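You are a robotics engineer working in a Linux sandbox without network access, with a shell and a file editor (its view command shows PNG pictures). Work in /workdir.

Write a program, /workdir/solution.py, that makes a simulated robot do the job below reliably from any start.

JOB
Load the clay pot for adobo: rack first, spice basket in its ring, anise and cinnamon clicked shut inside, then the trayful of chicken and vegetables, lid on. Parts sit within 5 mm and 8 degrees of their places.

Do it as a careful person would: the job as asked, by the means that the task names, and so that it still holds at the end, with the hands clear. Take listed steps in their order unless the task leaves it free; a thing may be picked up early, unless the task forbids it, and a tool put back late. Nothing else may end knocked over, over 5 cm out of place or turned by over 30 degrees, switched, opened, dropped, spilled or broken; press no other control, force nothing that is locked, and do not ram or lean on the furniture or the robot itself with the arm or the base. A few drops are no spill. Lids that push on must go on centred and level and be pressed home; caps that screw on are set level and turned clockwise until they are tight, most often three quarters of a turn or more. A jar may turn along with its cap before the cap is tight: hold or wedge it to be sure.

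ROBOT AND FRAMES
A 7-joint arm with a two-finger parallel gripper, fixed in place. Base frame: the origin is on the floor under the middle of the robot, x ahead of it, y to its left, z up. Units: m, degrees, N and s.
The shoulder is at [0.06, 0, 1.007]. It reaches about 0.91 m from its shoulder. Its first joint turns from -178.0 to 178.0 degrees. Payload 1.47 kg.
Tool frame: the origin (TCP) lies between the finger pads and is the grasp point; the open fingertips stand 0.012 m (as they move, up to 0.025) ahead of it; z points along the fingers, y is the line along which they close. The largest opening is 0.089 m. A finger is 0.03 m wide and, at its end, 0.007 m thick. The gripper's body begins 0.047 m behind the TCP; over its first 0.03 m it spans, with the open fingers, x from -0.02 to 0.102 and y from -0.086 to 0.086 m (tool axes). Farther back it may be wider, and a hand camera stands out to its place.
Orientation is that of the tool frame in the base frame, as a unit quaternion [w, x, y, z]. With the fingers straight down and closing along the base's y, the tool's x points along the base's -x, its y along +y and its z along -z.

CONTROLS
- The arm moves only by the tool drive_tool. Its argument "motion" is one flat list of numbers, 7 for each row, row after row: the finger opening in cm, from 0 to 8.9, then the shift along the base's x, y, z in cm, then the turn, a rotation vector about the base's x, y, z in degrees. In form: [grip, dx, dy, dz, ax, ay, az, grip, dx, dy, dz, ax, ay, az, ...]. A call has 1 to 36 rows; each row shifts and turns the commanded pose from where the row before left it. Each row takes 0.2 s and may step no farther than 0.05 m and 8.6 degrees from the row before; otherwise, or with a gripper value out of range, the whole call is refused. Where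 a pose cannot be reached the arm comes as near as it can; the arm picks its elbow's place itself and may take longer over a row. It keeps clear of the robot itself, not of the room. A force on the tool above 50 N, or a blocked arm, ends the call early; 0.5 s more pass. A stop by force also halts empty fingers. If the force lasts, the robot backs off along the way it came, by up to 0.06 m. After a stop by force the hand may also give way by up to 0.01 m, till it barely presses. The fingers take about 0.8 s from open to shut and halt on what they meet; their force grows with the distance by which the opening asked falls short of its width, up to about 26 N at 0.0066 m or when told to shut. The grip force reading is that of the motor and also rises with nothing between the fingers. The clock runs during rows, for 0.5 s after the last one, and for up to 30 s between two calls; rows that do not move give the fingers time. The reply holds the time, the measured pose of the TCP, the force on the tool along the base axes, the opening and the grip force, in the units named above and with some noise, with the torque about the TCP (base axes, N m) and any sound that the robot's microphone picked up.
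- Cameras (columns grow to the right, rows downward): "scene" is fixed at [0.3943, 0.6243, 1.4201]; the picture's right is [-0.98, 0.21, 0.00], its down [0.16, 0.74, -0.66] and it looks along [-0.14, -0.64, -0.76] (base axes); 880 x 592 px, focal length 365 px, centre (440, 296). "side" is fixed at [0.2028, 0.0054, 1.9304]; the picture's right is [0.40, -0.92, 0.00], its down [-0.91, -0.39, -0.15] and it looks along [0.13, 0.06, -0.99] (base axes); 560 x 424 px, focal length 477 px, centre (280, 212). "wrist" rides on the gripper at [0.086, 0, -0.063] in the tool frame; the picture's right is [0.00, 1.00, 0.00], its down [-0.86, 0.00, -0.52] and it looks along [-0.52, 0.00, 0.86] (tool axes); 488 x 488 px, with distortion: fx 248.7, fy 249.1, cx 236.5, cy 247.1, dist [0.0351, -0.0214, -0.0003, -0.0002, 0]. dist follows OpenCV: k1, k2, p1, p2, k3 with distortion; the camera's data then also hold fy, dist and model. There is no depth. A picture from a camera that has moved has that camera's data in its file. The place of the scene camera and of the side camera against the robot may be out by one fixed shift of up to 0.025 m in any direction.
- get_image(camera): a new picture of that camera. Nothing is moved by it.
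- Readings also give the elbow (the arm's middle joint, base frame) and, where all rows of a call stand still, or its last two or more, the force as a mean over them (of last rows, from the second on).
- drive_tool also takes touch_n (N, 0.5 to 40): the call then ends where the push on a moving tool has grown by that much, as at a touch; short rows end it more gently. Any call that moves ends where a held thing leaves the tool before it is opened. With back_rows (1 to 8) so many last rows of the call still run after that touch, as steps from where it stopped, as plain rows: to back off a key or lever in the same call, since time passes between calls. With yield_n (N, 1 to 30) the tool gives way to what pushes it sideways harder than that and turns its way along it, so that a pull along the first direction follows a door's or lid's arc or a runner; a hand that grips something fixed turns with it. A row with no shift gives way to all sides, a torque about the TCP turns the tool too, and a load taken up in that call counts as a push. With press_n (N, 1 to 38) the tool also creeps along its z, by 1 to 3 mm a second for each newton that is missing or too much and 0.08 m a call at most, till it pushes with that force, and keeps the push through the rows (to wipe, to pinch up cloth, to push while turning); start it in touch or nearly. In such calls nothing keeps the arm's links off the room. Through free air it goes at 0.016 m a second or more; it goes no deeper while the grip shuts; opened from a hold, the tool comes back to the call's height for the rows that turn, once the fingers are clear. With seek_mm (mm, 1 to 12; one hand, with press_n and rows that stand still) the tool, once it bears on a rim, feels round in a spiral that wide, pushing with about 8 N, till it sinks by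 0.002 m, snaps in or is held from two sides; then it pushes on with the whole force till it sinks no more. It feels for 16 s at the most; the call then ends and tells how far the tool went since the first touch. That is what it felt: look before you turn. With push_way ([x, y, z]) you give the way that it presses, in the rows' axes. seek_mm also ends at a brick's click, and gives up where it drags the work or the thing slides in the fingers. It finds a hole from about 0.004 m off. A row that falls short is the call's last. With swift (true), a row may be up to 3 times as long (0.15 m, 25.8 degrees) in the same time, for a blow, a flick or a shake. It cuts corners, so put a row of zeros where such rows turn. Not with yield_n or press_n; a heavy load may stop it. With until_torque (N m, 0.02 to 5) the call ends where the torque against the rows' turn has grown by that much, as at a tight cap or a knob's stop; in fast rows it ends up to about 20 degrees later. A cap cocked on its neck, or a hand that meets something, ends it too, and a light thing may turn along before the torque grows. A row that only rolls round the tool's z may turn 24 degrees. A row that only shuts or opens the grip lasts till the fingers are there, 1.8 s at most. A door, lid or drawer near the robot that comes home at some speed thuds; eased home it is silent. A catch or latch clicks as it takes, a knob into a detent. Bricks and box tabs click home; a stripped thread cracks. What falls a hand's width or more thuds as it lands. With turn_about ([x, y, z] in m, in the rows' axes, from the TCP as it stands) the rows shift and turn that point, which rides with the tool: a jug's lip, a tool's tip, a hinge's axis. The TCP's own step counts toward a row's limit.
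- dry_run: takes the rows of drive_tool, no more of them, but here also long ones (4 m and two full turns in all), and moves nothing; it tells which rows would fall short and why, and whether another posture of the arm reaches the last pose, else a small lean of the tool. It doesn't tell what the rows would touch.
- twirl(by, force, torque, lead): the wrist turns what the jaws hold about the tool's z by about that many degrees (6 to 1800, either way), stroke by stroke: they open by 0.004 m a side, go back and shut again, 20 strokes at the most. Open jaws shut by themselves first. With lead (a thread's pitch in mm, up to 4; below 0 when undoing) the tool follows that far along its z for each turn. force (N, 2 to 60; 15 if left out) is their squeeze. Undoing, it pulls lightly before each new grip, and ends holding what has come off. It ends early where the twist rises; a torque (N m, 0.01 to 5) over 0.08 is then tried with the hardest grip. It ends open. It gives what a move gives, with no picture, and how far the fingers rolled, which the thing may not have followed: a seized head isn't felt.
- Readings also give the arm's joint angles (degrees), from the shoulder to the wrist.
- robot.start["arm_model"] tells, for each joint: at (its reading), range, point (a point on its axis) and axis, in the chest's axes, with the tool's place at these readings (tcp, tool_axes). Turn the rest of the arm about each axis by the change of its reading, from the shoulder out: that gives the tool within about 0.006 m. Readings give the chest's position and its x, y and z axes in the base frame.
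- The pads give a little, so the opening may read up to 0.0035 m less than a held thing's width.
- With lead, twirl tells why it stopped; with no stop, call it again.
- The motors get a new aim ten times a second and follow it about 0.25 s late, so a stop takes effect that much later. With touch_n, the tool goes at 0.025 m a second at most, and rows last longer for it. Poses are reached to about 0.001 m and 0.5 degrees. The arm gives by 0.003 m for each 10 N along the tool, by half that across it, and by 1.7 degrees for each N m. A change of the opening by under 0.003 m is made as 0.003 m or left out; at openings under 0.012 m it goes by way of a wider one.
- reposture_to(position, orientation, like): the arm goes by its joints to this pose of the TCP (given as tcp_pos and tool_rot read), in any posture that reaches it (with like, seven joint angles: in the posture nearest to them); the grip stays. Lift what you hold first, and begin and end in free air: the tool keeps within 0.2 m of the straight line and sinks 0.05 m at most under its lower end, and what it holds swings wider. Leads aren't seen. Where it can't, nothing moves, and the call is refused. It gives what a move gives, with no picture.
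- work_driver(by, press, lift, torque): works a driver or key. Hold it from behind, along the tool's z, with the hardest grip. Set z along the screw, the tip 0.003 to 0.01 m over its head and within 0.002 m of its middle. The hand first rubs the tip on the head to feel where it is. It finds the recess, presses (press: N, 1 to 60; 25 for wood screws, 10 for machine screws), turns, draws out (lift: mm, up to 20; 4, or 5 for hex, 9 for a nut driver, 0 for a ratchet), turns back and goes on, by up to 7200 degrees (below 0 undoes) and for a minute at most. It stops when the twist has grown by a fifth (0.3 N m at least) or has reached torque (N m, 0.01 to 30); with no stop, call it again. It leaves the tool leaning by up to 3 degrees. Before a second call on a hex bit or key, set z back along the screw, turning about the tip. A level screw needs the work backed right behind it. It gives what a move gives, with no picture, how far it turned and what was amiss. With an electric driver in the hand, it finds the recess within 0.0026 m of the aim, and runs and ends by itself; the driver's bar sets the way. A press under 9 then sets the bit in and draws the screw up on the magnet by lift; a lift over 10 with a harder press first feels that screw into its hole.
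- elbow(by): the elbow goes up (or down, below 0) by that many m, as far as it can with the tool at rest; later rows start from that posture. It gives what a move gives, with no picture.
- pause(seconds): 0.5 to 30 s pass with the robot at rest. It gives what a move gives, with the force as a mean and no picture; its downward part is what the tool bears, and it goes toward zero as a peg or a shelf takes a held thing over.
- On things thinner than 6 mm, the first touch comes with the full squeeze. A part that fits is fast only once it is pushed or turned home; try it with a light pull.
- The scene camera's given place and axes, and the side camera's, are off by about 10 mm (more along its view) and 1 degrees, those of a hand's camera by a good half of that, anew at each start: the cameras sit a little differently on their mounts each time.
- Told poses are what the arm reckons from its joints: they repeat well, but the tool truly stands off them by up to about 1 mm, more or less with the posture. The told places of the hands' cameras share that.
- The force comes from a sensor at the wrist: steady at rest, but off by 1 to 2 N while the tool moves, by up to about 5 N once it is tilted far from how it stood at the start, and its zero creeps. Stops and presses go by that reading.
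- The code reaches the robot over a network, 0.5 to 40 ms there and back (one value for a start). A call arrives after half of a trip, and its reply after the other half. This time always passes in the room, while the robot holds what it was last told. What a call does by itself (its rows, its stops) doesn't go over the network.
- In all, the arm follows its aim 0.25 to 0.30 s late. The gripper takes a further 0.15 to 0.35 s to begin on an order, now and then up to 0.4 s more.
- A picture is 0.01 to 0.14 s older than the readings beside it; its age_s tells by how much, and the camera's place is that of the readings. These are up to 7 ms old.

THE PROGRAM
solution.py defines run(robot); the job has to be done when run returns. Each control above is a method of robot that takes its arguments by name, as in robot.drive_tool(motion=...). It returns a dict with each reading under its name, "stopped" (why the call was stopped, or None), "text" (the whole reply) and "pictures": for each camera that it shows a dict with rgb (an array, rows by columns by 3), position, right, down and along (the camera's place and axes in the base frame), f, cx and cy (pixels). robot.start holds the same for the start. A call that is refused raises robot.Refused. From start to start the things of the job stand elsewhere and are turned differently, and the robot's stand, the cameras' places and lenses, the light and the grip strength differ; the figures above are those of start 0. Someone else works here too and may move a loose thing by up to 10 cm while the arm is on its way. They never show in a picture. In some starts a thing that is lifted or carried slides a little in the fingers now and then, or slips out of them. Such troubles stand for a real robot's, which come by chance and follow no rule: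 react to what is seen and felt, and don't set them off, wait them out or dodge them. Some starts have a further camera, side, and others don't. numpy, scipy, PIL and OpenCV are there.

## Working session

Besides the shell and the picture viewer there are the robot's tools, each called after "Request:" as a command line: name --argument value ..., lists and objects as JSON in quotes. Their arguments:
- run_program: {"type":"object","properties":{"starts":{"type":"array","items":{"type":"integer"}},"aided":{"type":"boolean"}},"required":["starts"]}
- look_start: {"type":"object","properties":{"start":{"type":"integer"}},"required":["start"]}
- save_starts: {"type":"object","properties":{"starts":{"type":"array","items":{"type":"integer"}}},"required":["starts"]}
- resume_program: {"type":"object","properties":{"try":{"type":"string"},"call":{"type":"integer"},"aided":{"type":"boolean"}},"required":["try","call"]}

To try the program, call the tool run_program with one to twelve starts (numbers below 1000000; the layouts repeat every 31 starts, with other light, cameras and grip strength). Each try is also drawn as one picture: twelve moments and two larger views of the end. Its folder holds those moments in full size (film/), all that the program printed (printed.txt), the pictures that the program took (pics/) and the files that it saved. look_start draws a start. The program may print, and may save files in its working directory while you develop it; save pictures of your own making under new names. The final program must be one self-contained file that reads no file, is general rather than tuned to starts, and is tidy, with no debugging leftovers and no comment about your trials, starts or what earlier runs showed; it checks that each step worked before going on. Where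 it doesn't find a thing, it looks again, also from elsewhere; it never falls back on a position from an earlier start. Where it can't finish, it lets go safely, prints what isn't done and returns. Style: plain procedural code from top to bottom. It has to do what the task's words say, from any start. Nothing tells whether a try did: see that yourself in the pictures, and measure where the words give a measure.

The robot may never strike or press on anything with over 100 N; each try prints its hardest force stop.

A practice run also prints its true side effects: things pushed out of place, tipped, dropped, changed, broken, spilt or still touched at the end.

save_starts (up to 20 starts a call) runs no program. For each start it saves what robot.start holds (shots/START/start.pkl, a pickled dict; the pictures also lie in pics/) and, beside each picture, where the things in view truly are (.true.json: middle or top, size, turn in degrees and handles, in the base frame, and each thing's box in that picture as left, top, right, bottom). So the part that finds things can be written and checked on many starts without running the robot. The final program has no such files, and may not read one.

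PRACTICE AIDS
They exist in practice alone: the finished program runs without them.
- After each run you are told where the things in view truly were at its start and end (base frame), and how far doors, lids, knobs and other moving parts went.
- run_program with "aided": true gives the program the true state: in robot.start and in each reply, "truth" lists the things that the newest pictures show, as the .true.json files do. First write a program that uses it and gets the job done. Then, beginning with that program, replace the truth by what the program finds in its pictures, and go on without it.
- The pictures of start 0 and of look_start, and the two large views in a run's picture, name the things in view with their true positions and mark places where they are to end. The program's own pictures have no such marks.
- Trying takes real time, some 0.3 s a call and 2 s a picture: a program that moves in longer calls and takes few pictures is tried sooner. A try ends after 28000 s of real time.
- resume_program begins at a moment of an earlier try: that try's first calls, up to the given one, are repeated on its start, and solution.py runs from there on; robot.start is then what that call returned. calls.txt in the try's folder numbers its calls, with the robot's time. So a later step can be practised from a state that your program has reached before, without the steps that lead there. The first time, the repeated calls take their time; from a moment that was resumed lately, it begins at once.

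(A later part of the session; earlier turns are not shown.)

View /workdir/v/m0.png

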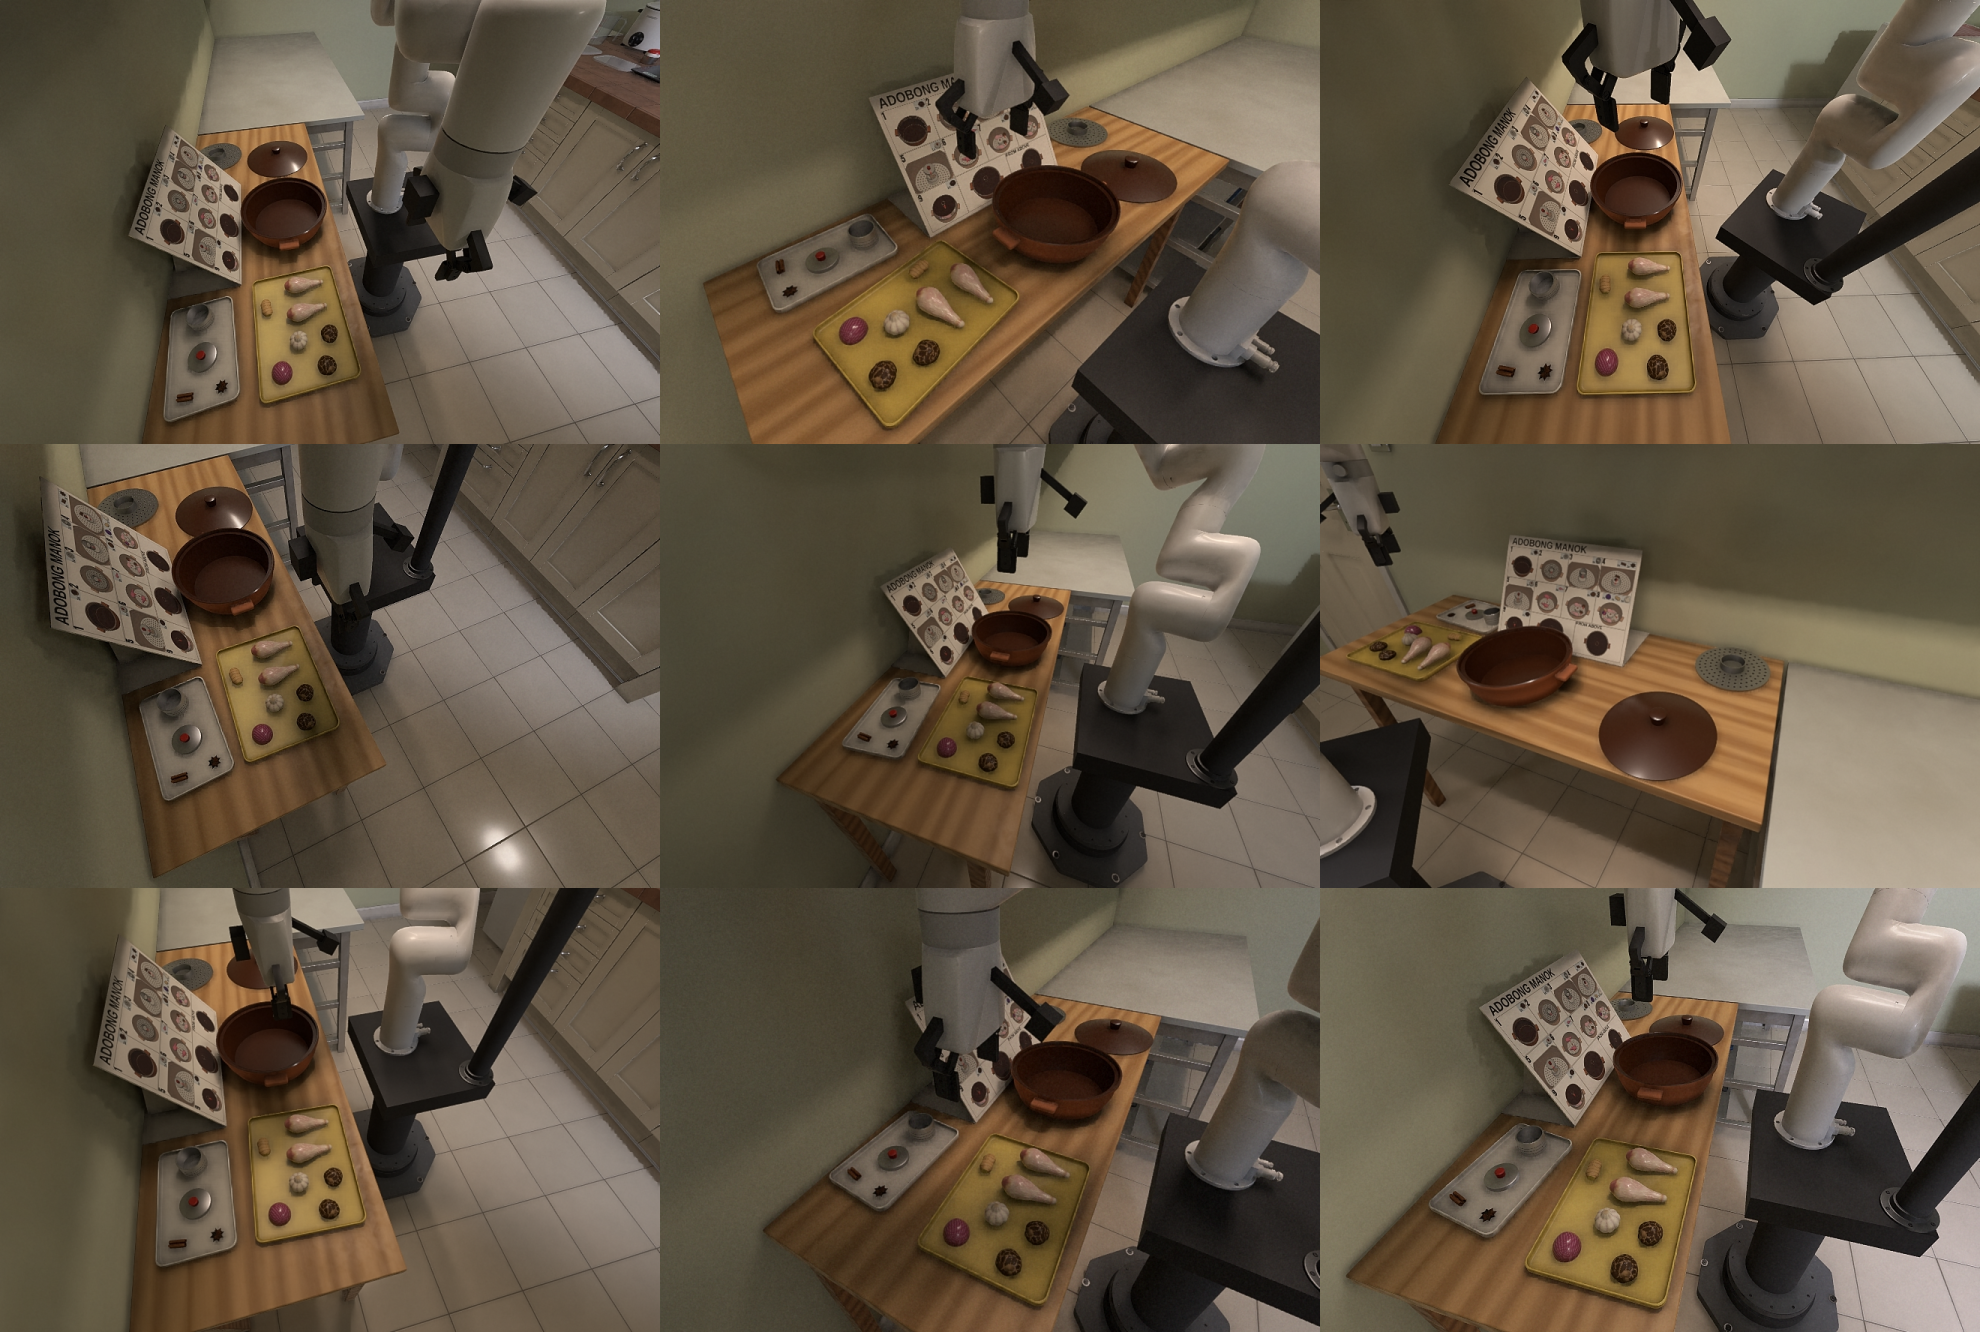

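View /workdir/v/a.png

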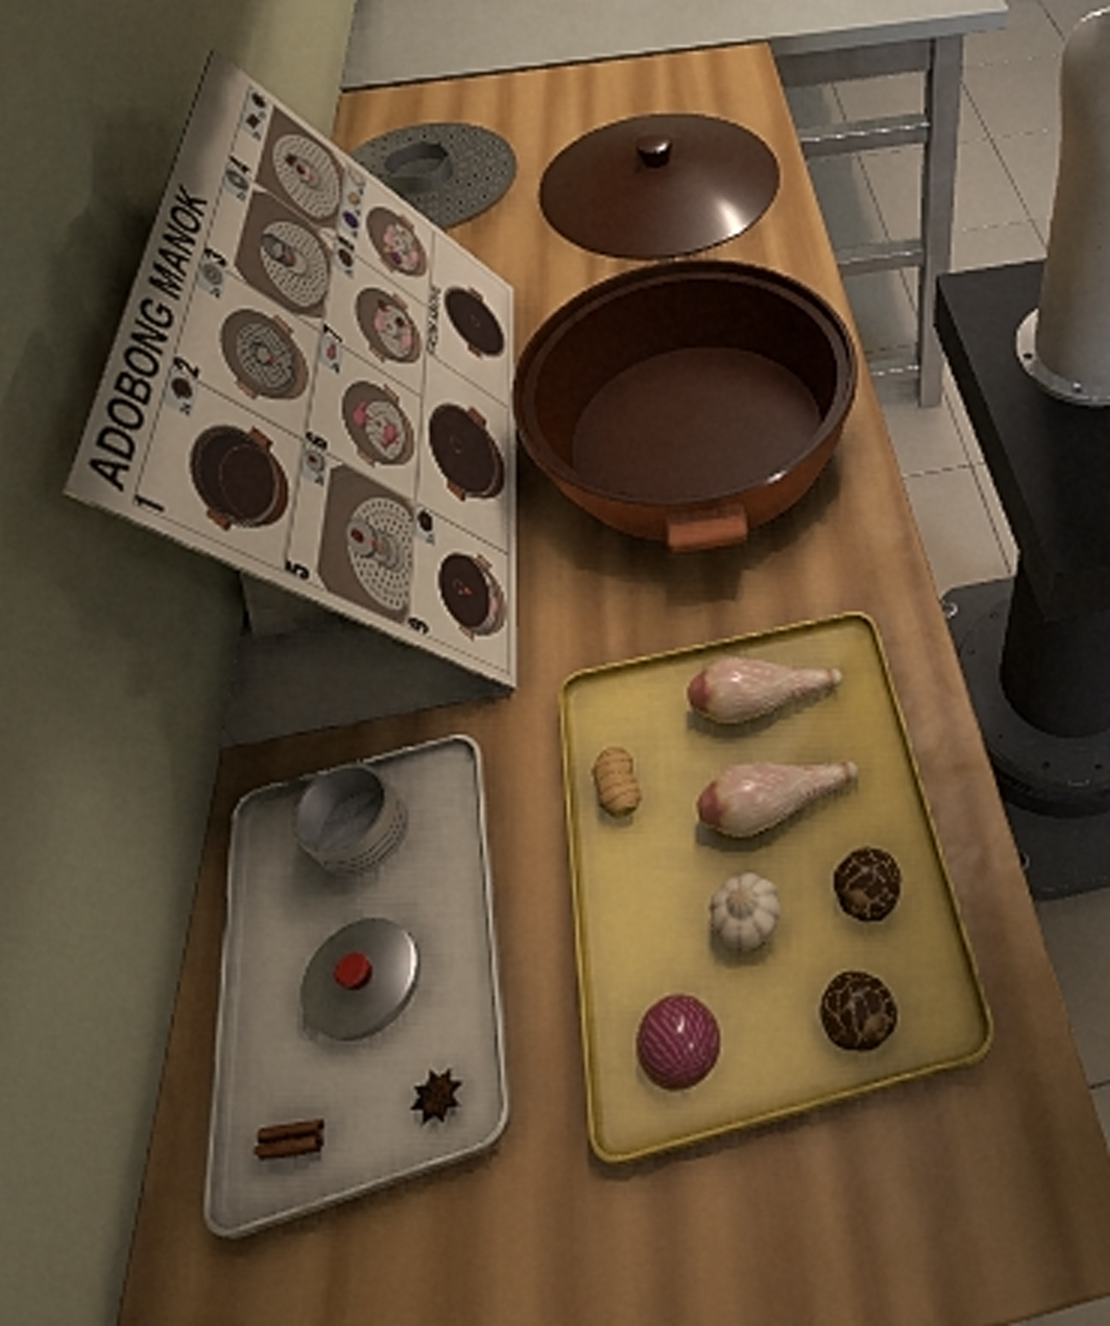

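```bash
cd /workdir; cat > tl.py <<'E'
import pickle,json,glob,numpy as np
def truth(i):
    out=[];seen=set()
    for f in sorted(glob.glob(f'shots/{i}/pics/*.true.json')):
        for t in json.load(open(f))['things']:
            k=(t['name'],tuple(t['centre']))
            if k not in seen: seen.add(k); out.append(t)
    return out
E
python3 -c "
from tl import *
names=set()
for i in range(31):
    T=truth(i); d={}
    for t in T: d.setdefault(t['name'],t); names.add((t['name'],tuple(t['size'])))
    def f(n):
        if n not in d: return '   --   '
        c=d[n]['centre']; return '%s(%.2f,%.2f|%d r%.2f)'%(n[-4:],c[0],c[1],d[n]['yaw'],np.hypot(c[0]-.06,c[1]))
    print(i,len(T),d['clay pot']['foot_top_z'][0],*[f(n) for n in ['clay pot','braising rack','clay pot lid','yellow tray','spice basket','thick cinnamon quill','leaflet']])
for n in sorted(names): print(n)
"
```

```text
0 15 0.74  pot(0.40,0.02|-91 r0.34) rack(0.64,-0.40|90 r0.70)  lid(0.40,-0.33|89 r0.48) tray(0.41,0.37|-88 r0.51) sket(0.65,0.30|95 r0.66) uill(0.67,0.47|93 r0.77)    --   
1 16 0.74  pot(0.40,0.01|-91 r0.34) rack(0.64,-0.40|90 r0.70)  lid(0.40,-0.31|179 r0.46) tray(0.40,0.34|-83 r0.49) sket(0.63,0.34|88 r0.66) uill(0.68,0.49|86 r0.79) flet(0.65,0.01|-90 r0.59)
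2 16 0.74  pot(0.41,0.31|-47 r0.46) rack(0.85,0.21|-61 r0.81)  lid(0.66,0.02|48 r0.60) tray(0.17,0.54|-46 r0.56) sket(0.36,0.65|134 r0.72) uill(0.28,0.79|132 r0.82) flet(0.59,0.47|-45 r0.71)
3 15 0.74  pot(0.41,0.01|-89 r0.35) rack(0.63,-0.43|83 r0.71)  lid(0.38,-0.30|2 r0.44) tray(0.41,0.36|-92 r0.50) sket(0.63,0.30|93 r0.65) uill(0.66,0.47|91 r0.76)    --   
4 15 0.74  pot(0.41,-0.14|-90 r0.37) rack(0.64,-0.53|93 r0.79)  lid(0.39,-0.49|175 r0.59) tray(0.38,0.20|-88 r0.38) sket(0.61,0.17|95 r0.58) uill(0.63,0.33|93 r0.66)    --   
5 16 0.74  pot(0.39,0.27|-45 r0.42) rack(0.90,0.10|49 r0.84)  lid(0.63,-0.03|130 r0.57) tray(0.12,0.53|-44 r0.54) sket(0.33,0.62|129 r0.68) uill(0.26,0.77|128 r0.79)    --   
6 16 0.74  pot(0.41,-0.03|-91 r0.35) rack(0.64,-0.47|88 r0.75)  lid(0.38,-0.45|9 r0.55) tray(0.40,0.32|-93 r0.47) sket(0.63,0.26|90 r0.62) uill(0.66,0.42|89 r0.73) flet(0.65,-0.04|-90 r0.59)
7 16 0.74  pot(0.41,-0.09|-90 r0.37) rack(0.64,-0.50|87 r0.77)  lid(0.37,-0.46|104 r0.56) tray(0.39,0.27|-88 r0.43) sket(0.64,0.20|86 r0.61) uill(0.69,0.36|84 r0.72)    --   
8 16 0.74  pot(0.40,-0.10|-91 r0.35) rack(0.65,-0.52|88 r0.79)  lid(0.40,-0.40|93 r0.53) tray(0.38,0.30|-90 r0.44) sket(0.61,0.21|81 r0.58) uill(0.67,0.36|79 r0.71) flet(0.65,-0.09|-90 r0.59)
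9 16 0.74  pot(0.41,-0.16|-88 r0.38) rack(0.64,-0.55|90 r0.80)  lid(0.40,-0.51|94 r0.61) tray(0.39,0.18|-93 r0.37) sket(0.61,0.15|91 r0.57) uill(0.64,0.32|89 r0.66) flet(0.65,-0.14|-90 r0.60)
10 16 0.74  pot(0.41,0.23|-44 r0.42) rack(0.88,0.10|135 r0.82)  lid(0.66,-0.02|135 r0.60) tray(0.16,0.48|-49 r0.49) sket(0.35,0.60|136 r0.67) uill(0.26,0.74|135 r0.77) flet(0.59,0.40|-45 r0.66)
11 15 0.74  pot(0.41,-0.04|-92 r0.35) rack(0.64,-0.42|89 r0.72)  lid(0.40,-0.35|93 r0.49)    --    sket(0.62,0.26|83 r0.61) uill(0.68,0.41|81 r0.74) flet(0.65,-0.03|-90 r0.59)
12 15 0.74  pot(0.39,0.27|-45 r0.42) rack(0.86,0.12|133 r0.81)  lid(0.58,0.01|129 r0.53)    --    sket(0.32,0.63|135 r0.68) uill(0.23,0.77|134 r0.79) flet(0.55,0.43|-45 r0.66)
13 15 0.74  pot(0.41,-0.05|-90 r0.35) rack(0.65,-0.36|90 r0.69)  lid(0.39,-0.38|171 r0.50)    --    sket(0.64,0.25|90 r0.63) uill(0.68,0.41|89 r0.74) flet(0.65,-0.04|-90 r0.59)
14 15 0.74  pot(0.39,0.27|-45 r0.42) rack(0.85,0.13|134 r0.80)  lid(0.59,0.04|133 r0.54)    --    sket(0.35,0.63|141 r0.69) uill(0.25,0.76|139 r0.78) flet(0.55,0.43|-45 r0.66)
15 16 0.74  pot(0.40,0.03|-91 r0.35) rack(0.65,-0.39|90 r0.71)  lid(0.41,-0.29|90 r0.46) tray(0.39,0.37|-88 r0.50) sket(0.62,0.29|88 r0.63) uill(0.66,0.45|87 r0.75)    --   
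16 14 0.74  pot(0.46,0.27|-45 r0.48) rack(0.91,0.14|135 r0.86)  lid(0.68,0.03|135 r0.62)    --    sket(0.40,0.62|136 r0.71) uill(0.31,0.76|135 r0.80)    --   
17 15 0.74  pot(0.39,0.25|-43 r0.42) rack(0.86,0.12|135 r0.81)  lid(0.64,-0.01|-51 r0.58)    --    sket(0.29,0.63|135 r0.67) uill(0.20,0.77|134 r0.78) flet(0.55,0.43|-45 r0.66)
18 15 0.74  pot(0.40,-0.12|-92 r0.37) rack(0.65,-0.53|90 r0.79)  lid(0.41,-0.46|87 r0.58)    --    sket(0.63,0.14|90 r0.58) uill(0.66,0.30|88 r0.68) flet(0.65,-0.14|-90 r0.60)
19 15 0.74  pot(0.46,0.06|-92 r0.40) rack(0.69,-0.34|90 r0.72)  lid(0.45,-0.26|87 r0.47) tray(0.46,0.39|-90 r0.56) sket(0.69,0.36|95 r0.72) uill(0.71,0.53|94 r0.84)    --   
20 15 0.74  pot(0.46,0.08|-93 r0.40) rack(0.69,-0.32|86 r0.71)  lid(0.44,-0.25|89 r0.45)    --    sket(0.69,0.34|91 r0.72) uill(0.72,0.50|90 r0.83) flet(0.70,0.07|-90 r0.64)
21 16 0.74  pot(0.47,0.01|-90 r0.41) rack(0.69,-0.42|90 r0.75)  lid(0.44,-0.30|89 r0.49) tray(0.46,0.35|-92 r0.53) sket(0.69,0.31|91 r0.70) uill(0.72,0.47|89 r0.81) flet(0.70,0.01|-90 r0.64)
22 15 0.74  pot(0.46,0.03|-90 r0.40) rack(0.69,-0.40|90 r0.75)  lid(0.45,-0.37|-87 r0.54) tray(0.44,0.37|-87 r0.53) sket(0.67,0.30|88 r0.68) uill(0.71,0.46|87 r0.80)    --   
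23 15 0.74  pot(0.46,0.06|-89 r0.40) rack(0.69,-0.31|88 r0.71)  lid(0.44,-0.26|-83 r0.46)    --    sket(0.70,0.34|89 r0.72) uill(0.74,0.50|88 r0.84) flet(0.70,0.07|-90 r0.64)
24 16 0.74  pot(0.42,0.23|-46 r0.42) rack(0.85,0.10|137 r0.80)  lid(0.62,-0.04|145 r0.57) tray(0.17,0.45|-46 r0.46) sket(0.38,0.59|136 r0.67) uill(0.29,0.73|135 r0.76) flet(0.59,0.40|-45 r0.66)
25 14 0.74  pot(0.39,0.27|-45 r0.42) rack(0.84,0.14|132 r0.79)  lid(0.61,0.02|134 r0.55)    --    sket(0.33,0.62|127 r0.67) uill(0.26,0.77|126 r0.79)    --   
26 15 0.74  pot(0.40,0.05|-92 r0.35) rack(0.65,-0.36|92 r0.69)  lid(0.40,-0.36|-3 r0.50) tray(0.40,0.45|-85 r0.56) sket(0.63,0.34|92 r0.66) uill(0.66,0.50|91 r0.78)    --   
27 15 0.74  pot(0.41,0.07|-90 r0.36) rack(0.64,-0.35|92 r0.68)  lid(0.40,-0.26|89 r0.43) tray(0.39,0.43|-85 r0.55) sket(0.63,0.37|91 r0.68) uill(0.67,0.53|90 r0.81)    --   
28 16 0.74  pot(0.35,0.30|-45 r0.42) rack(0.80,0.17|135 r0.76)  lid(0.61,0.03|-42 r0.55) tray(0.12,0.53|-45 r0.53) sket(0.29,0.66|130 r0.70) uill(0.22,0.81|128 r0.82)    --   
29 15 0.74  pot(0.41,0.03|-92 r0.35) rack(0.64,-0.40|90 r0.70)  lid(0.41,-0.31|89 r0.47)    --    sket(0.62,0.31|83 r0.64) uill(0.68,0.46|81 r0.77) flet(0.65,0.01|-90 r0.59)
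30 16 0.74  pot(0.46,0.27|-45 r0.48) rack(0.91,0.14|135 r0.86)  lid(0.67,0.04|136 r0.61) tray(0.20,0.50|-42 r0.52) sket(0.39,0.62|138 r0.70) uill(0.29,0.76|136 r0.79) flet(0.62,0.44|-45 r0.71)
('braising rack', (0.192, 0.192, 0.026))
('clay pot', (0.304, 0.262, 0.083))
('clay pot lid', (0.246, 0.246, 0.053))
('ginger chunk', (0.019, 0.026, 0.042))
('large shiitake cap', (0.043, 0.041, 0.021))
('large star anise', (0.028, 0.028, 0.009))
('leaflet', (0.42, 0.193, 0.265))
('plump drumstick', (0.038, 0.042, 0.104))
('red onion half', (0.048, 0.046, 0.025))
('small garlic head', (0.041, 0.041, 0.039))
('spice basket', (0.056, 0.056, 0.038))
('spice basket lid', (0.062, 0.062, 0.023))
('thick cinnamon quill', (0.01, 0.015, 0.031))
('white tray', (0.24, 0.15, 0.014))
('yellow tray', (0.29, 0.22, 0.014))
```

Request:
look_start --start 5

```text
t: 0.0
tcp_pos: [0.1775, 0.4484, 1.0334]
tool_rot: [0.001, 0.0, 1.0, -0.001]
force: [0.0, 0.0, 0.0]
torque: [0.0, 0.0, 0.0]
width: 0.0889
grasp_force: 0.0
joint angles: [71.8, -3.0, 3.4, 109.3, 0.1, 73.7, -104.8]
elbow: [0.0691, 0.0359, 1.3018]
chest position: [-0.0, 0.0, 1.007]
chest axes: [[1.0, 0.0, 0.0], [0.0, 1.0, 0.0], [0.0, 0.0, 1.0]]
pictures: runs/003_start5/pics/000_scene.png, runs/003_start5/pics/000_wrist.png, runs/003_start5/pics/000_side.png
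```

View /workdir/runs/003_start5/pics/000_scene.png

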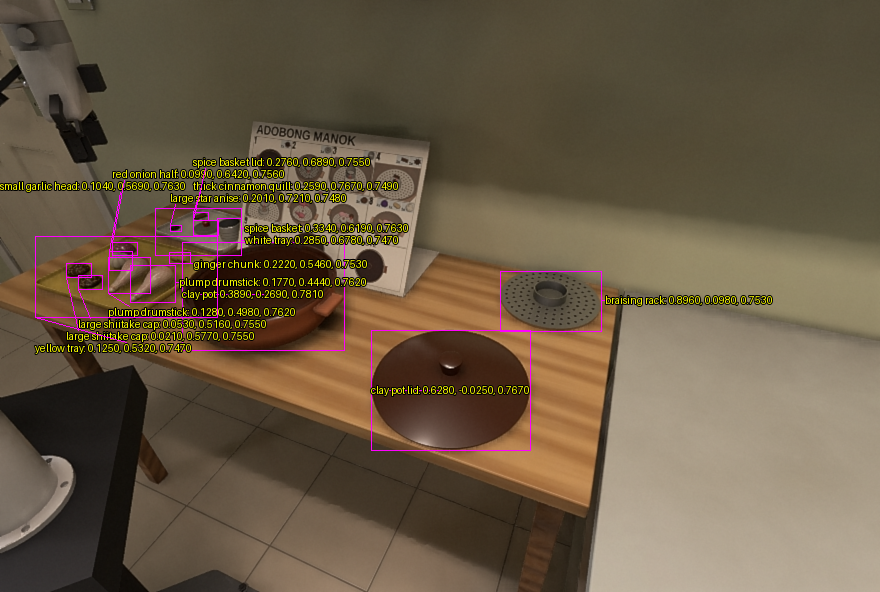

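```bash
cd /workdir; cat > base.py <<'E'
import numpy as np, cv2, os, time
from scipy.spatial.transform import Rotation as Rot

def rot_of(reply):
    w, x, y, z = reply["tool_rot"]
    return Rot.from_quat([x, y, z, w]).as_matrix()

def tool(yaw, lean=0.0, side=0.0):
    down = np.diag([-1.0, 1.0, -1.0])
    return Rot.from_euler("ZYX", [yaw, -lean, side], degrees=True).as_matrix() @ down

class S: pass
def init(robot):
    S.r = robot; S.last = robot.start; S.grip = 8.9
def pos(): return np.array(S.last["tcp_pos"])
def rot(): return rot_of(S.last)
def rows_to(p0, R0, p, R, grip, step=0.04, turn=7.5):
    d = np.array(p) - p0
    rv = np.degrees(Rot.from_matrix(R @ R0.T).as_rotvec())
    n = int(max(1, np.ceil(np.linalg.norm(d) / step), np.ceil(np.linalg.norm(rv) / turn)))
    return [[grip, *(d * 100 / n), *(rv / n)] for _ in range(n)]
def drive(rows, **kw):
    for i in range(0, len(rows), 36):
        S.last = S.r.drive_tool(motion=[float(v) for r in rows[i:i+36] for v in r], **kw)
        if S.last["stopped"]: break
    return S.last
def go(p, R=None, grip=None, step=0.04, **kw):
    if grip is not None: S.grip = grip
    if R is None: R = rot()
    r = drive(rows_to(pos(), rot(), p, R, S.grip, step), **kw)
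    print("go", np.round(p, 4), "->", r["tcp_pos"], "rerr %.1f" % np.degrees(Rot.from_matrix(R @ rot().T).magnitude()), "F", r["force"], "T", r["torque"], "w", r["width"], r["grasp_force"], r["stopped"], r["joint angles"], "t", r["t"])
    return r
def grip(g, n=1):
    S.grip = g
    r = drive([[g, 0, 0, 0, 0, 0, 0]] * n)
    print("grip", g, r["width"], r["grasp_force"], r["force"], r["tcp_pos"])
    return r
def snap(cam="wrist"):
    r = S.r.get_image(camera=cam)
    return r
def find(name, k=0):
    return [t for t in S.r.start["truth"] if t["name"] == name][k]
E
cat > solution.py <<'E'
from base import *
def run(robot):
    init(robot)
    print(robot.start["truth"] if "truth" in robot.start else None)
    r=go([0.42,0.2,1.1], tool(0))
    print(r["text"]); print(r.keys())
    r=snap(); print(r["text"]); print(r.keys())
    grip(8.9)
    for y in (0.12,0.015,-0.09):
        go([0.53,y,0.99], tool(0,35)); snap()
        go([0.53,y,0.90], tool(0,35)); snap()
        go([0.53,y,0.99], tool(0,35))
    go([0.42,-0.3,1.0], tool(0,0)); snap()
    go([0.40,-0.334,0.84], tool(0,0)); snap()
    go([0.30,-0.334,0.84], tool(0,30)); snap()
    go([0.5,-0.38,0.9], tool(-30,0)); snap()
    go([0.62,-0.385,0.80], tool(-30,0)); snap()
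    go([0.56,-0.35,0.79], tool(-30,35)); snap()
    go([0.42,-0.3,1.0], tool(0,0))
    go([0.42,0.024,0.95], tool(0,0)); snap()
    go([0.42,0.3,0.95], tool(0,0)); snap()
    go([0.645,0.304,0.82], tool(0,0)); snap()
    go([0.60,0.304,0.79], tool(0,35)); snap()
    go([0.60,0.394,0.79], tool(0,35)); snap()
    go([0.637,0.394,0.80], tool(0,0)); snap()
    go([0.61,0.464,0.80], tool(0,0)); snap()
    go([0.42,0.4,0.95], tool(0,0)); snap()
E
```

```text
(no output)
```

Request:
run_program --starts '[0]' --aided true

```text
start 0: the program crashed; ended at 0 s after 0 calls; force stops 0; side effects: none; picture: runs/004_start0/film.png
truly, at the start (base frame, m): clay pot middle [0.404, 0.024, 0.781], turned -91.0 degrees; braising rack middle [0.642, -0.395, 0.753], turned 90.0 degrees; spice basket middle [0.645, 0.304, 0.763], turned 95.0 degrees; clay pot lid middle [0.402, -0.334, 0.767], turned 89.0 degrees; large star anise middle [0.593, 0.464, 0.748], turned -75.0 degrees; thick cinnamon quill middle [0.667, 0.468, 0.749], turned 93.0 degrees; plump drumstick middle [0.384, 0.268, 0.762], turned -35.0 degrees; plump drumstick middle [0.387, 0.341, 0.762], turned -28.0 degrees; large shiitake cap middle [0.345, 0.406, 0.755], turned -88.0 degrees; large shiitake cap middle [0.365, 0.472, 0.755], turned -18.0 degrees; small garlic head middle [0.419, 0.408, 0.763], turned -88.0 degrees; ginger chunk middle [0.488, 0.311, 0.753], turned -59.0 degrees; red onion half middle [0.465, 0.465, 0.756], turned -58.0 degrees; spice basket lid middle [0.637, 0.394, 0.755], turned 95.0 degrees; yellow tray middle [0.408, 0.368, 0.747], turned -88.0 degrees
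truly, at the end (base frame, m): clay pot middle [0.404, 0.024, 0.781], turned -91.0 degrees; braising rack middle [0.642, -0.395, 0.753], turned 90.0 degrees; spice basket middle [0.645, 0.304, 0.763], turned 95.0 degrees; clay pot lid middle [0.402, -0.334, 0.767], turned 89.0 degrees; large star anise middle [0.593, 0.464, 0.748], turned -75.0 degrees; thick cinnamon quill middle [0.667, 0.468, 0.749], turned 93.0 degrees; plump drumstick middle [0.384, 0.268, 0.762], turned -35.0 degrees; plump drumstick middle [0.387, 0.341, 0.762], turned -28.0 degrees; large shiitake cap middle [0.345, 0.406, 0.755], turned -88.0 degrees; large shiitake cap middle [0.365, 0.472, 0.755], turned -18.0 degrees; small garlic head middle [0.419, 0.408, 0.763], turned -88.0 degrees; ginger chunk middle [0.488, 0.311, 0.753], turned -59.0 degrees; red onion half middle [0.465, 0.465, 0.756], turned -58.0 degrees; spice basket lid middle [0.637, 0.394, 0.755], turned 95.0 degrees; yellow tray middle [0.408, 0.368, 0.747], turned -88.0 degrees
Traceback (most recent call last):
  File "solution.py", line 1, in <module>
    from base import *
ModuleNotFoundError: No module named 'base'
```

```bash
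cd /workdir; tail -n +2 solution.py > e1.py; cat base.py e1.py > solution.py
```

```text
(no output)
```

Request:
run_program --starts '[0]' --aided true

```text
start 0: the program ran to its end; ended at 41 s after 47 calls; force stops 0; side effects: none; picture: runs/005_start0/film.png
truly, at the start (base frame, m): clay pot middle [0.404, 0.024, 0.781], turned -91.0 degrees; braising rack middle [0.642, -0.395, 0.753], turned 90.0 degrees; spice basket middle [0.645, 0.304, 0.763], turned 95.0 degrees; clay pot lid middle [0.402, -0.334, 0.767], turned 89.0 degrees; large star anise middle [0.593, 0.464, 0.748], turned -75.0 degrees; thick cinnamon quill middle [0.667, 0.468, 0.749], turned 93.0 degrees; plump drumstick middle [0.384, 0.268, 0.762], turned -35.0 degrees; plump drumstick middle [0.387, 0.341, 0.762], turned -28.0 degrees; large shiitake cap middle [0.345, 0.406, 0.755], turned -88.0 degrees; large shiitake cap middle [0.365, 0.472, 0.755], turned -18.0 degrees; small garlic head middle [0.419, 0.408, 0.763], turned -88.0 degrees; ginger chunk middle [0.488, 0.311, 0.753], turned -59.0 degrees; red onion half middle [0.465, 0.465, 0.756], turned -58.0 degrees; spice basket lid middle [0.637, 0.394, 0.755], turned 95.0 degrees; yellow tray middle [0.408, 0.368, 0.747], turned -88.0 degrees
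truly, at the end (base frame, m): clay pot middle [0.404, 0.024, 0.781], turned -91.0 degrees; braising rack middle [0.642, -0.395, 0.753], turned 90.0 degrees; spice basket middle [0.645, 0.304, 0.763], turned 95.0 degrees; clay pot lid middle [0.402, -0.334, 0.767], turned 89.0 degrees; large star anise middle [0.593, 0.464, 0.748], turned -75.0 degrees; thick cinnamon quill middle [0.667, 0.468, 0.749], turned 93.0 degrees; plump drumstick middle [0.384, 0.268, 0.762], turned -35.0 degrees; plump drumstick middle [0.387, 0.341, 0.762], turned -28.0 degrees; large shiitake cap middle [0.345, 0.406, 0.755], turned -88.0 degrees; large shiitake cap middle [0.365, 0.472, 0.755], turned -18.0 degrees; small garlic head middle [0.419, 0.408, 0.763], turned -88.0 degrees; ginger chunk middle [0.488, 0.311, 0.753], turned -59.0 degrees; red onion half middle [0.465, 0.465, 0.756], turned -58.0 degrees; spice basket lid middle [0.637, 0.394, 0.755], turned 95.0 degrees; yellow tray middle [0.408, 0.368, 0.747], turned -88.0 degrees; white tray middle [0.639, 0.38, 0.747], turned -85.0 degrees
-67.1, -68.2, 107.7, -61.1, 101.7, -175.3] t 16.5
go [ 0.4   -0.334  0.84 ] -> [0.4001, -0.3333, 0.8388] rerr 0.3 F [0.1, -0.2, 0.1] T [0.03, 0.01, 0.0] w 0.0889 0.0 None [67.0, -96.7, -74.8, 118.3, -88.6, 106.8, -175.3] t 18.3
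go [ 0.3   -0.334  0.84 ] -> [0.4001, -0.3336, 0.8392] rerr 30.3 F [0.1, -0.1, 0.1] T [0.01, 0.01, 0.0] w 0.0889 0.0 None [67.0, -96.6, -74.8, 118.3, -88.6, 106.8, -175.2] t 19.1
go [ 0.5  -0.38  0.9 ] -> [0.4999, -0.3806, 0.8998] rerr 0.5 F [0.1, -0.2, -0.5] T [0.04, 0.02, 0.01] w 0.0889 0.1 None [88.3, -86.5, -72.7, 88.9, -86.3, 107.5, -151.8] t 20.5
go [ 0.62  -0.385  0.8  ] -> [0.6196, -0.3857, 0.8004] rerr 0.4 F [0.0, -0.4, 0.7] T [0.03, 0.0, 0.01] w 0.0889 0.1 None [111.7, -90.7, -81.5, 61.1, -95.1, 97.0, -157.4] t 21.9
go [ 0.56 -0.35  0.79] -> [0.5609, -0.3487, 0.7894] rerr 0.3 F [0.1, -0.4, 0.1] T [0.06, 0.01, 0.02] w 0.0889 0.1 None [72.5, -95.4, -94.0, 118.0, -121.4, 63.2, -132.8] t 23.7
go [ 0.42 -0.3   1.  ] -> [0.4196, -0.2999, 1.0004] rerr 0.5 F [0.5, 0.0, 0.2] T [-0.02, 0.09, 0.0] w 0.0889 0.1 None [71.3, -72.1, -65.5, 107.5, -64.9, 106.3, -173.9] t 25.7
go [0.42  0.024 0.95 ] -> [0.4199, 0.0242, 0.9493] rerr 0.4 F [0.2, -0.1, 0.1] T [0.02, 0.04, 0.0] w 0.0889 0.1 None [89.2, -64.9, -63.2, 134.5, -53.5, 89.8, -130.3] t 28.8
go [0.42 0.3  0.95] -> [0.42, 0.299, 0.9508] rerr 0.2 F [-0.2, -0.2, -0.1] T [0.05, -0.04, 0.01] w 0.0889 0.1 None [139.6, -44.0, -82.4, 115.7, -44.9, 76.7, -106.9] t 31.0
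go [0.645 0.304 0.82 ] -> [0.6446, 0.3044, 0.8187] rerr 0.2 F [-0.2, 0.1, -0.5] T [0.0, -0.02, 0.01] w 0.0889 0.1 None [172.0, -66.6, -114.6, 70.1, -59.0, 77.2, -126.7] t 33.1
go [0.6   0.304 0.79 ] -> [0.6001, 0.3048, 0.791] rerr 0.3 F [0.3, -0.2, -0.1] T [0.04, 0.01, 0.04] w 0.0889 0.0 None [164.0, -49.1, -123.4, 110.7, -100.0, 48.2, -80.2] t 35.5
go [0.6   0.394 0.79 ] -> [0.6002, 0.3933, 0.7902] rerr 0.5 F [0.3, 0.2, 0.4] T [0.0, 0.07, 0.0] w 0.0889 0.0 None [174.5, -61.1, -118.0, 97.5, -100.9, 60.1, -82.9] t 36.9
go [0.637 0.394 0.8  ] -> [0.6252, 0.3933, 0.7967] rerr 11.9 F [-0.2, -0.1, -0.4] T [0.03, -0.03, 0.0] w 0.0889 0.0 None [175.2, -85.1, -92.2, 74.3, -95.8, 84.8, -110.0] t 38.3
go [0.61  0.464 0.8  ] -> [0.6251, 0.3934, 0.7968] rerr 12.2 F [0.0, 0.0, 0.0] T [0.02, 0.0, 0.0] w 0.0889 0.0 None [175.2, -85.0, -92.3, 74.4, -95.9, 84.8, -109.8] t 39.1
go [0.42 0.4  0.95] -> [0.4205, 0.3995, 0.9507] rerr 0.3 F [0.9, -0.8, 0.2] T [0.09, 0.12, 0.01] w 0.0889 0.0 None [168.7, -74.7, -74.5, 96.8, -72.5, 102.8, -90.4] t 41.1
```

```bash
cd /workdir; ls runs/005_start0 runs/005_start0/pics | head -100; cut -c1-400 runs/005_start0/printed.txt | head -50; cat runs/005_start0/calls.txt | cut -c1-200 | head
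```

```text
runs/005_start0:
calls.txt
film
film.png
pics
printed.txt
solution.py

runs/005_start0/pics:
000_scene.json
000_scene.png
000_side.json
000_side.png
000_wrist.json
000_wrist.png
002_wrist.json
002_wrist.png
005_wrist.json
005_wrist.png
008_wrist.json
008_wrist.png
011_wrist.json
011_wrist.png
013_wrist.json
013_wrist.png
017_wrist.json
017_wrist.png
019_wrist.json
019_wrist.png
022_wrist.json
022_wrist.png
025_wrist.json
025_wrist.png
027_wrist.json
027_wrist.png
029_wrist.json
029_wrist.png
031_wrist.json
031_wrist.png
034_wrist.json
034_wrist.png
038_wrist.json
038_wrist.png
040_wrist.json
040_wrist.png
042_wrist.json
042_wrist.png
045_wrist.json
045_wrist.png
047_wrist.json
047_wrist.png
049_wrist.json
049_wrist.png
051_wrist.json
051_wrist.png
054_wrist.json
054_wrist.png
[{'name': 'clay pot', 'centre': [0.404, 0.024, 0.781], 'size': [0.304, 0.262, 0.083], 'yaw': -91.0, 'tilt': 0, 'foot_top_z': [0.74, 0.823]}, {'name': 'braising rack', 'centre': [0.642, -0.395, 0.753], 'size': [0.192, 0.192, 0.026], 'yaw': 90.0, 'tilt': 0, 'foot_top_z': [0.74, 0.766]}, {'name': 'spice basket', 'centre': [0.645, 0.304, 0.763], 'size': [0.056, 0.056, 0.038], 'yaw': 95.0, 'tilt': 0, '
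go [0.42 0.2  1.1 ] -> [0.4204, 0.1993, 1.1006] rerr 0.3 F [0.1, -0.1, -0.1] T [0.01, 0.02, -0.01] w 0.0889 0.0 None [53.4, -13.6, -21.2, 108.2, -4.6, 84.5, -146.9] t 2.4
t: 2.4
tcp_pos: [0.4204, 0.1993, 1.1006]
tool_rot: [-0.002, -0.001, 1.0, 0.002]
force: [0.1, -0.1, -0.1]
torque: [0.01, 0.02, -0.01]
width: 0.0889
grasp_force: 0.0
joint angles: [53.4, -13.6, -21.2, 108.2, -4.6, 84.5, -146.9]
elbow: [0.0621, -0.0289, 1.303]
joints allow a turn about the tool's z of: [330.0, -30.0]
chest position: [0.0002, 0.0001, 1.007]
chest axes: [[1.0, 0.0, -0.0001], [0.0, 1.0, -0.0001], [0.0001, 0.0001, 1.0]]
dict_keys(['stopped', 'text', 't', 'tcp_pos', 'tool_rot', 'force', 'torque', 'width', 'grasp_force', 'joint angles', 'elbow', "joints allow a turn about the tool's z of", 'chest position', 'chest axes', 'truth', 'pictures'])
taken
dict_keys(['stopped', 'text', 'taken', 'truth', 'pictures'])
grip 8.9 0.0889 0.0 [0.3, 0.0, -0.1] [0.42, 0.1997, 1.1009]
go [0.53 0.12 0.99] -> [0.5296, 0.1202, 0.9898] rerr 0.2 F [0.3, -0.2, 0.0] T [0.05, 0.01, 0.03] w 0.0889 0.1 None [40.8, -17.5, -25.2, 142.0, -40.3, 24.5, -132.7] t 4.8
go [0.53 0.12 0.9 ] -> [0.5304, 0.1207, 0.8999] rerr 0.2 F [0.4, 0.1, -0.1] T [0.01, 0.02, 0.01] w 0.0889 0.1 None [32.8, -4.1, -22.9, 144.9, -60.5, 8.1, -112.5] t 6.0
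go [0.53 0.12 0.99] -> [0.5294, 0.12, 0.9893] rerr 0.2 F [0.6, 0.6, -0.2] T [-0.04, 0.05, -0.03] w 0.0889 0.0 None [39.2, -17.4, -23.8, 142.3, -39.6, 24.0, -133.2] t 7.2
go [0.53  0.015 0.99 ] -> [0.5302, 0.0147, 0.9906] rerr 0.3 F [-0.3, 0.0, -0.1] T [0.03, -0.05, 0.03] w 0.0889 0.1 None [37.0, -23.8, -36.6, 146.1, -37.3, 21.4, -150.7] t 8.4
go [0.53  0.015 0.9  ] -> [0.5298, 0.014, 0.8995] rerr 0.4 F [0.4, 0.0, 0.1] T [0.02, 0.03, 0.02] w 0.0889 0.1 None [30.2, -7.4, -36.2, 150.7, -47.2, 0.9, -140.3] t 9.6
go [0.53  0.015 0.99 ] -> [0.5299, 0.016, 0.9903] rerr 0.2 F [0.0, 0.3, -0.1] T [-0.02, -0.02, -0.01] w 0.0889 0.1 None [37.0, -23.8, -36.5, 146.1, -37.2, 21.5, -150.5] t 10.8
go [ 0.53 -0.09  0.99] -> [0.5305, -0.0909, 0.99] rerr 0.2 F [0.3, -0.1, -0.3] T [0.04, 0.01, 0.01] w 0.0889 0.0 None [42.3, -29.5, -55.6, 143.6, -39.0, 23.2, -164.9] t 12.2
go [ 0.53 -0.09  0.9 ] -> [0.5306, -0.0899, 0.9007] rerr 0.2 F [-0.1, 0.0, -0.3] T [0.02, -0.06, 0.02] w 0.0889 0.1 None [59.3, -17.0, -80.2, 148.1, -49.9, 3.7, -156.1] t 13.4
go [ 0.53 -0.09  0.99] -> [0.5293, -0.0896, 0.9899] rerr 0.5 F [0.2, 0.1, 0.0] T [0.02, 0.02, 0.01] w 0.0889 0.0 None [48.1, -34.6, -60.6, 143.0, -48.6, 26.7, -158.6] t 14.8
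go [ 0.42 -0.3   1.  ] -> [0.42, -0.2999, 1.0004] rerr 0.5 F [0.0, -0.3, 0.5] T [0.03, 0.02, 0.01] w 0.0889 0.2 None [69.1, -67.1, -68.2, 107.7, -61.1, 101.7, -175.3] t 16.5
go [ 0.4   -0.334  0.84 ] -> [0.4001, -0.3333, 0.8388] rerr 0.3 F [0.1, -0.2, 0.1] T [0.03, 0.01, 0.0] w 0.0889 0.0 None [67.0, -96.7, -74.8, 118.3, -88.6, 106.8, -175.3] t 18.3
go [ 0.3   -0.334  0.84 ] -> [0.4001, -0.3336, 0.8392] rerr 30.3 F [0.1, -0.1, 0.1] T [0.01, 0.01, 0.0] w 0.0889 0.0 None [67.0, -96.6, -74.8, 118.3, -88.6, 106.8, -175.2] t 19.1
go [ 0.5  -0.38  0.9 ] -> [0.4999, -0.3806, 0.8998] rerr 0.5 F [0.1, -0.2, -0.5] T [0.04, 0.02, 0.01] w 0.0889 0.1 None [88.3, -86.5, -72.7, 88.9, -86.3, 107.5, -151.8] t 20.5
go [ 0.62  -0.385  0.8  ] -> [0.6196, -0.3857, 0.8004] rerr 0.4 F [0.0, -0.4, 0.7] T [0.03, 0.0, 0.01] w 0.0889 0.1 None [111.7, -90.7, -81.5, 61.1, -95.1, 97.0, -157.4] t 21.9
go [ 0.56 -0.35  0.79] -> [0.5609, -0.3487, 0.7894] rerr 0.3 F [0.1, -0.4, 0.1] T [0.06, 0.01, 0.02] w 0.0889 0.1 None [72.5, -95.4, -94.0, 118.0, -121.4, 63.2, -132.8] t 23.7
go [ 0.42 -0.3   1.  ] -> [0.4196, -0.2999, 1.0004] rerr 0.5 F [0.5, 0.0, 0.2] T [-0.02, 0.09, 0.0] w 0.0889 0.1 None [71.3, -72.1, -65.5, 107.5, -64.9, 106.3, -173.9] t 25.7
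go [0.42  0.024 0.95 ] -> [0.4199, 0.0242, 0.9493] rerr 0.4 F [0.2, -0.1, 0.1] T [0.02, 0.04, 0.0] w 0.0889 0.1 None [89.2, -64.9, -63.2, 134.5, -53.5, 89.8, -130.3] t 28.8
go [0.42 0.3  0.95] -> [0.42, 0.299, 0.9508] rerr 0.2 F [-0.2, -0.2, -0.1] T [0.05, -0.04, 0.01] w 0.0889 0.1 None [139.6, -44.0, -82.4, 115.7, -44.9, 76.7, -106.9] t 31.0
go [0.645 0.304 0.82 ] -> [0.6446, 0.3044, 0.8187] rerr 0.2 F [-0.2, 0.1, -0.5] T [0.0, -0.02, 0.01] w 0.0889 0.1 None [172.0, -66.6, -114.6, 70.1, -59.0, 77.2, -126.7] t 33.1
go [0.6   0.304 0.79 ] -> [0.6001, 0.3048, 0.791] rerr 0.3 F [0.3, -0.2, -0.1] T [0.04, 0.01, 0.04] w 0.0889 0.0 None [164.0, -49.1, -123.4, 110.7, -100.0, 48.2, -80.2] t 35.5
go [0.6   0.394 0.79 ] -> [0.6002, 0.3933, 0.7902] rerr 0.5 F [0.3, 0.2, 0.4] T [0.0, 0.07, 0.0] w 0.0889 0.0 None [174.5, -61.1, -118.0, 97.5, -100.9, 60.1, -82.9] t 36.9
go [0.637 0.394 0.8  ] -> [0.6252, 0.3933, 0.7967] rerr 11.9 F [-0.2, -0.1, -0.4] T [0.03, -0.03, 0.0] w 0.0889 0.0 None [175.2, -85.1, -92.2, 74.3, -95.8, 84.8, -110.0] t 38.3
go [0.61  0.464 0.8  ] -> [0.6251, 0.3934, 0.7968] rerr 12.2 F [0.0, 0.0, 0.0] T [0.02, 0.0, 0.0] w 0.0889 0.0 None [175.2, -85.0, -92.3, 74.4, -95.9, 84.8, -109.8] t 39.1
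go [0.42 0.4  0.95] -> [0.4205, 0.3995, 0.9507] rerr 0.3 F [0.9, -0.8, 0.2] T [0.09, 0.12, 0.01] w 0.0889 0.0 None [168.7, -74.7, -74.5, 96.8, -72.5, 102.8, -90.4] t 41.1
1 2.4 s drive_tool
2 2.4 s get_image
3 3.2 s drive_tool
4 4.8 s drive_tool
5 4.8 s get_image
6 6.0 s drive_tool
7 6.0 s get_image
8 7.2 s drive_tool
9 8.4 s drive_tool
10 8.4 s get_image
```

```bash
cd /workdir; cat > mont.py <<'E'
import sys,glob,cv2,numpy as np
def mont(files,out,cols=3,scale=1.3,gain=1.0):
    ims=[]
    for f in files:
        im=cv2.imread(f); im=cv2.resize(im,None,fx=scale,fy=scale,interpolation=cv2.INTER_CUBIC if scale>1 else cv2.INTER_AREA)
        im=np.clip(im*gain,0,255).astype(np.uint8)
        cv2.putText(im,f.split('/')[-1][:12],(5,15),0,0.5,(0,255,0),1); ims.append(im)
    h=max(i.shape[0] for i in ims); w=max(i.shape[1] for i in ims)
    ims=[cv2.copyMakeBorder(i,0,h-i.shape[0],0,w-i.shape[1],0) for i in ims]
    while len(ims)%cols: ims.append(np.zeros_like(ims[0]))
    cv2.imwrite(out,np.vstack([np.hstack(ims[j:j+cols]) for j in range(0,len(ims),cols)]))
if __name__=='__main__':
    d=sys.argv[1]; cols=int(sys.argv[2]); sc=float(sys.argv[3])
    fs=[f for n in sys.argv[4:] for f in sorted(glob.glob(f'{d}/pics/{int(n):03d}_*.png'))] or sorted(glob.glob(f'{d}/pics/*_wrist.png'))
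    mont(fs,'v/m.png',cols,sc)
E
python3 mont.py runs/005_start0 3 1.35 5 11 17 8 13 19
```

```text
(no output)
```

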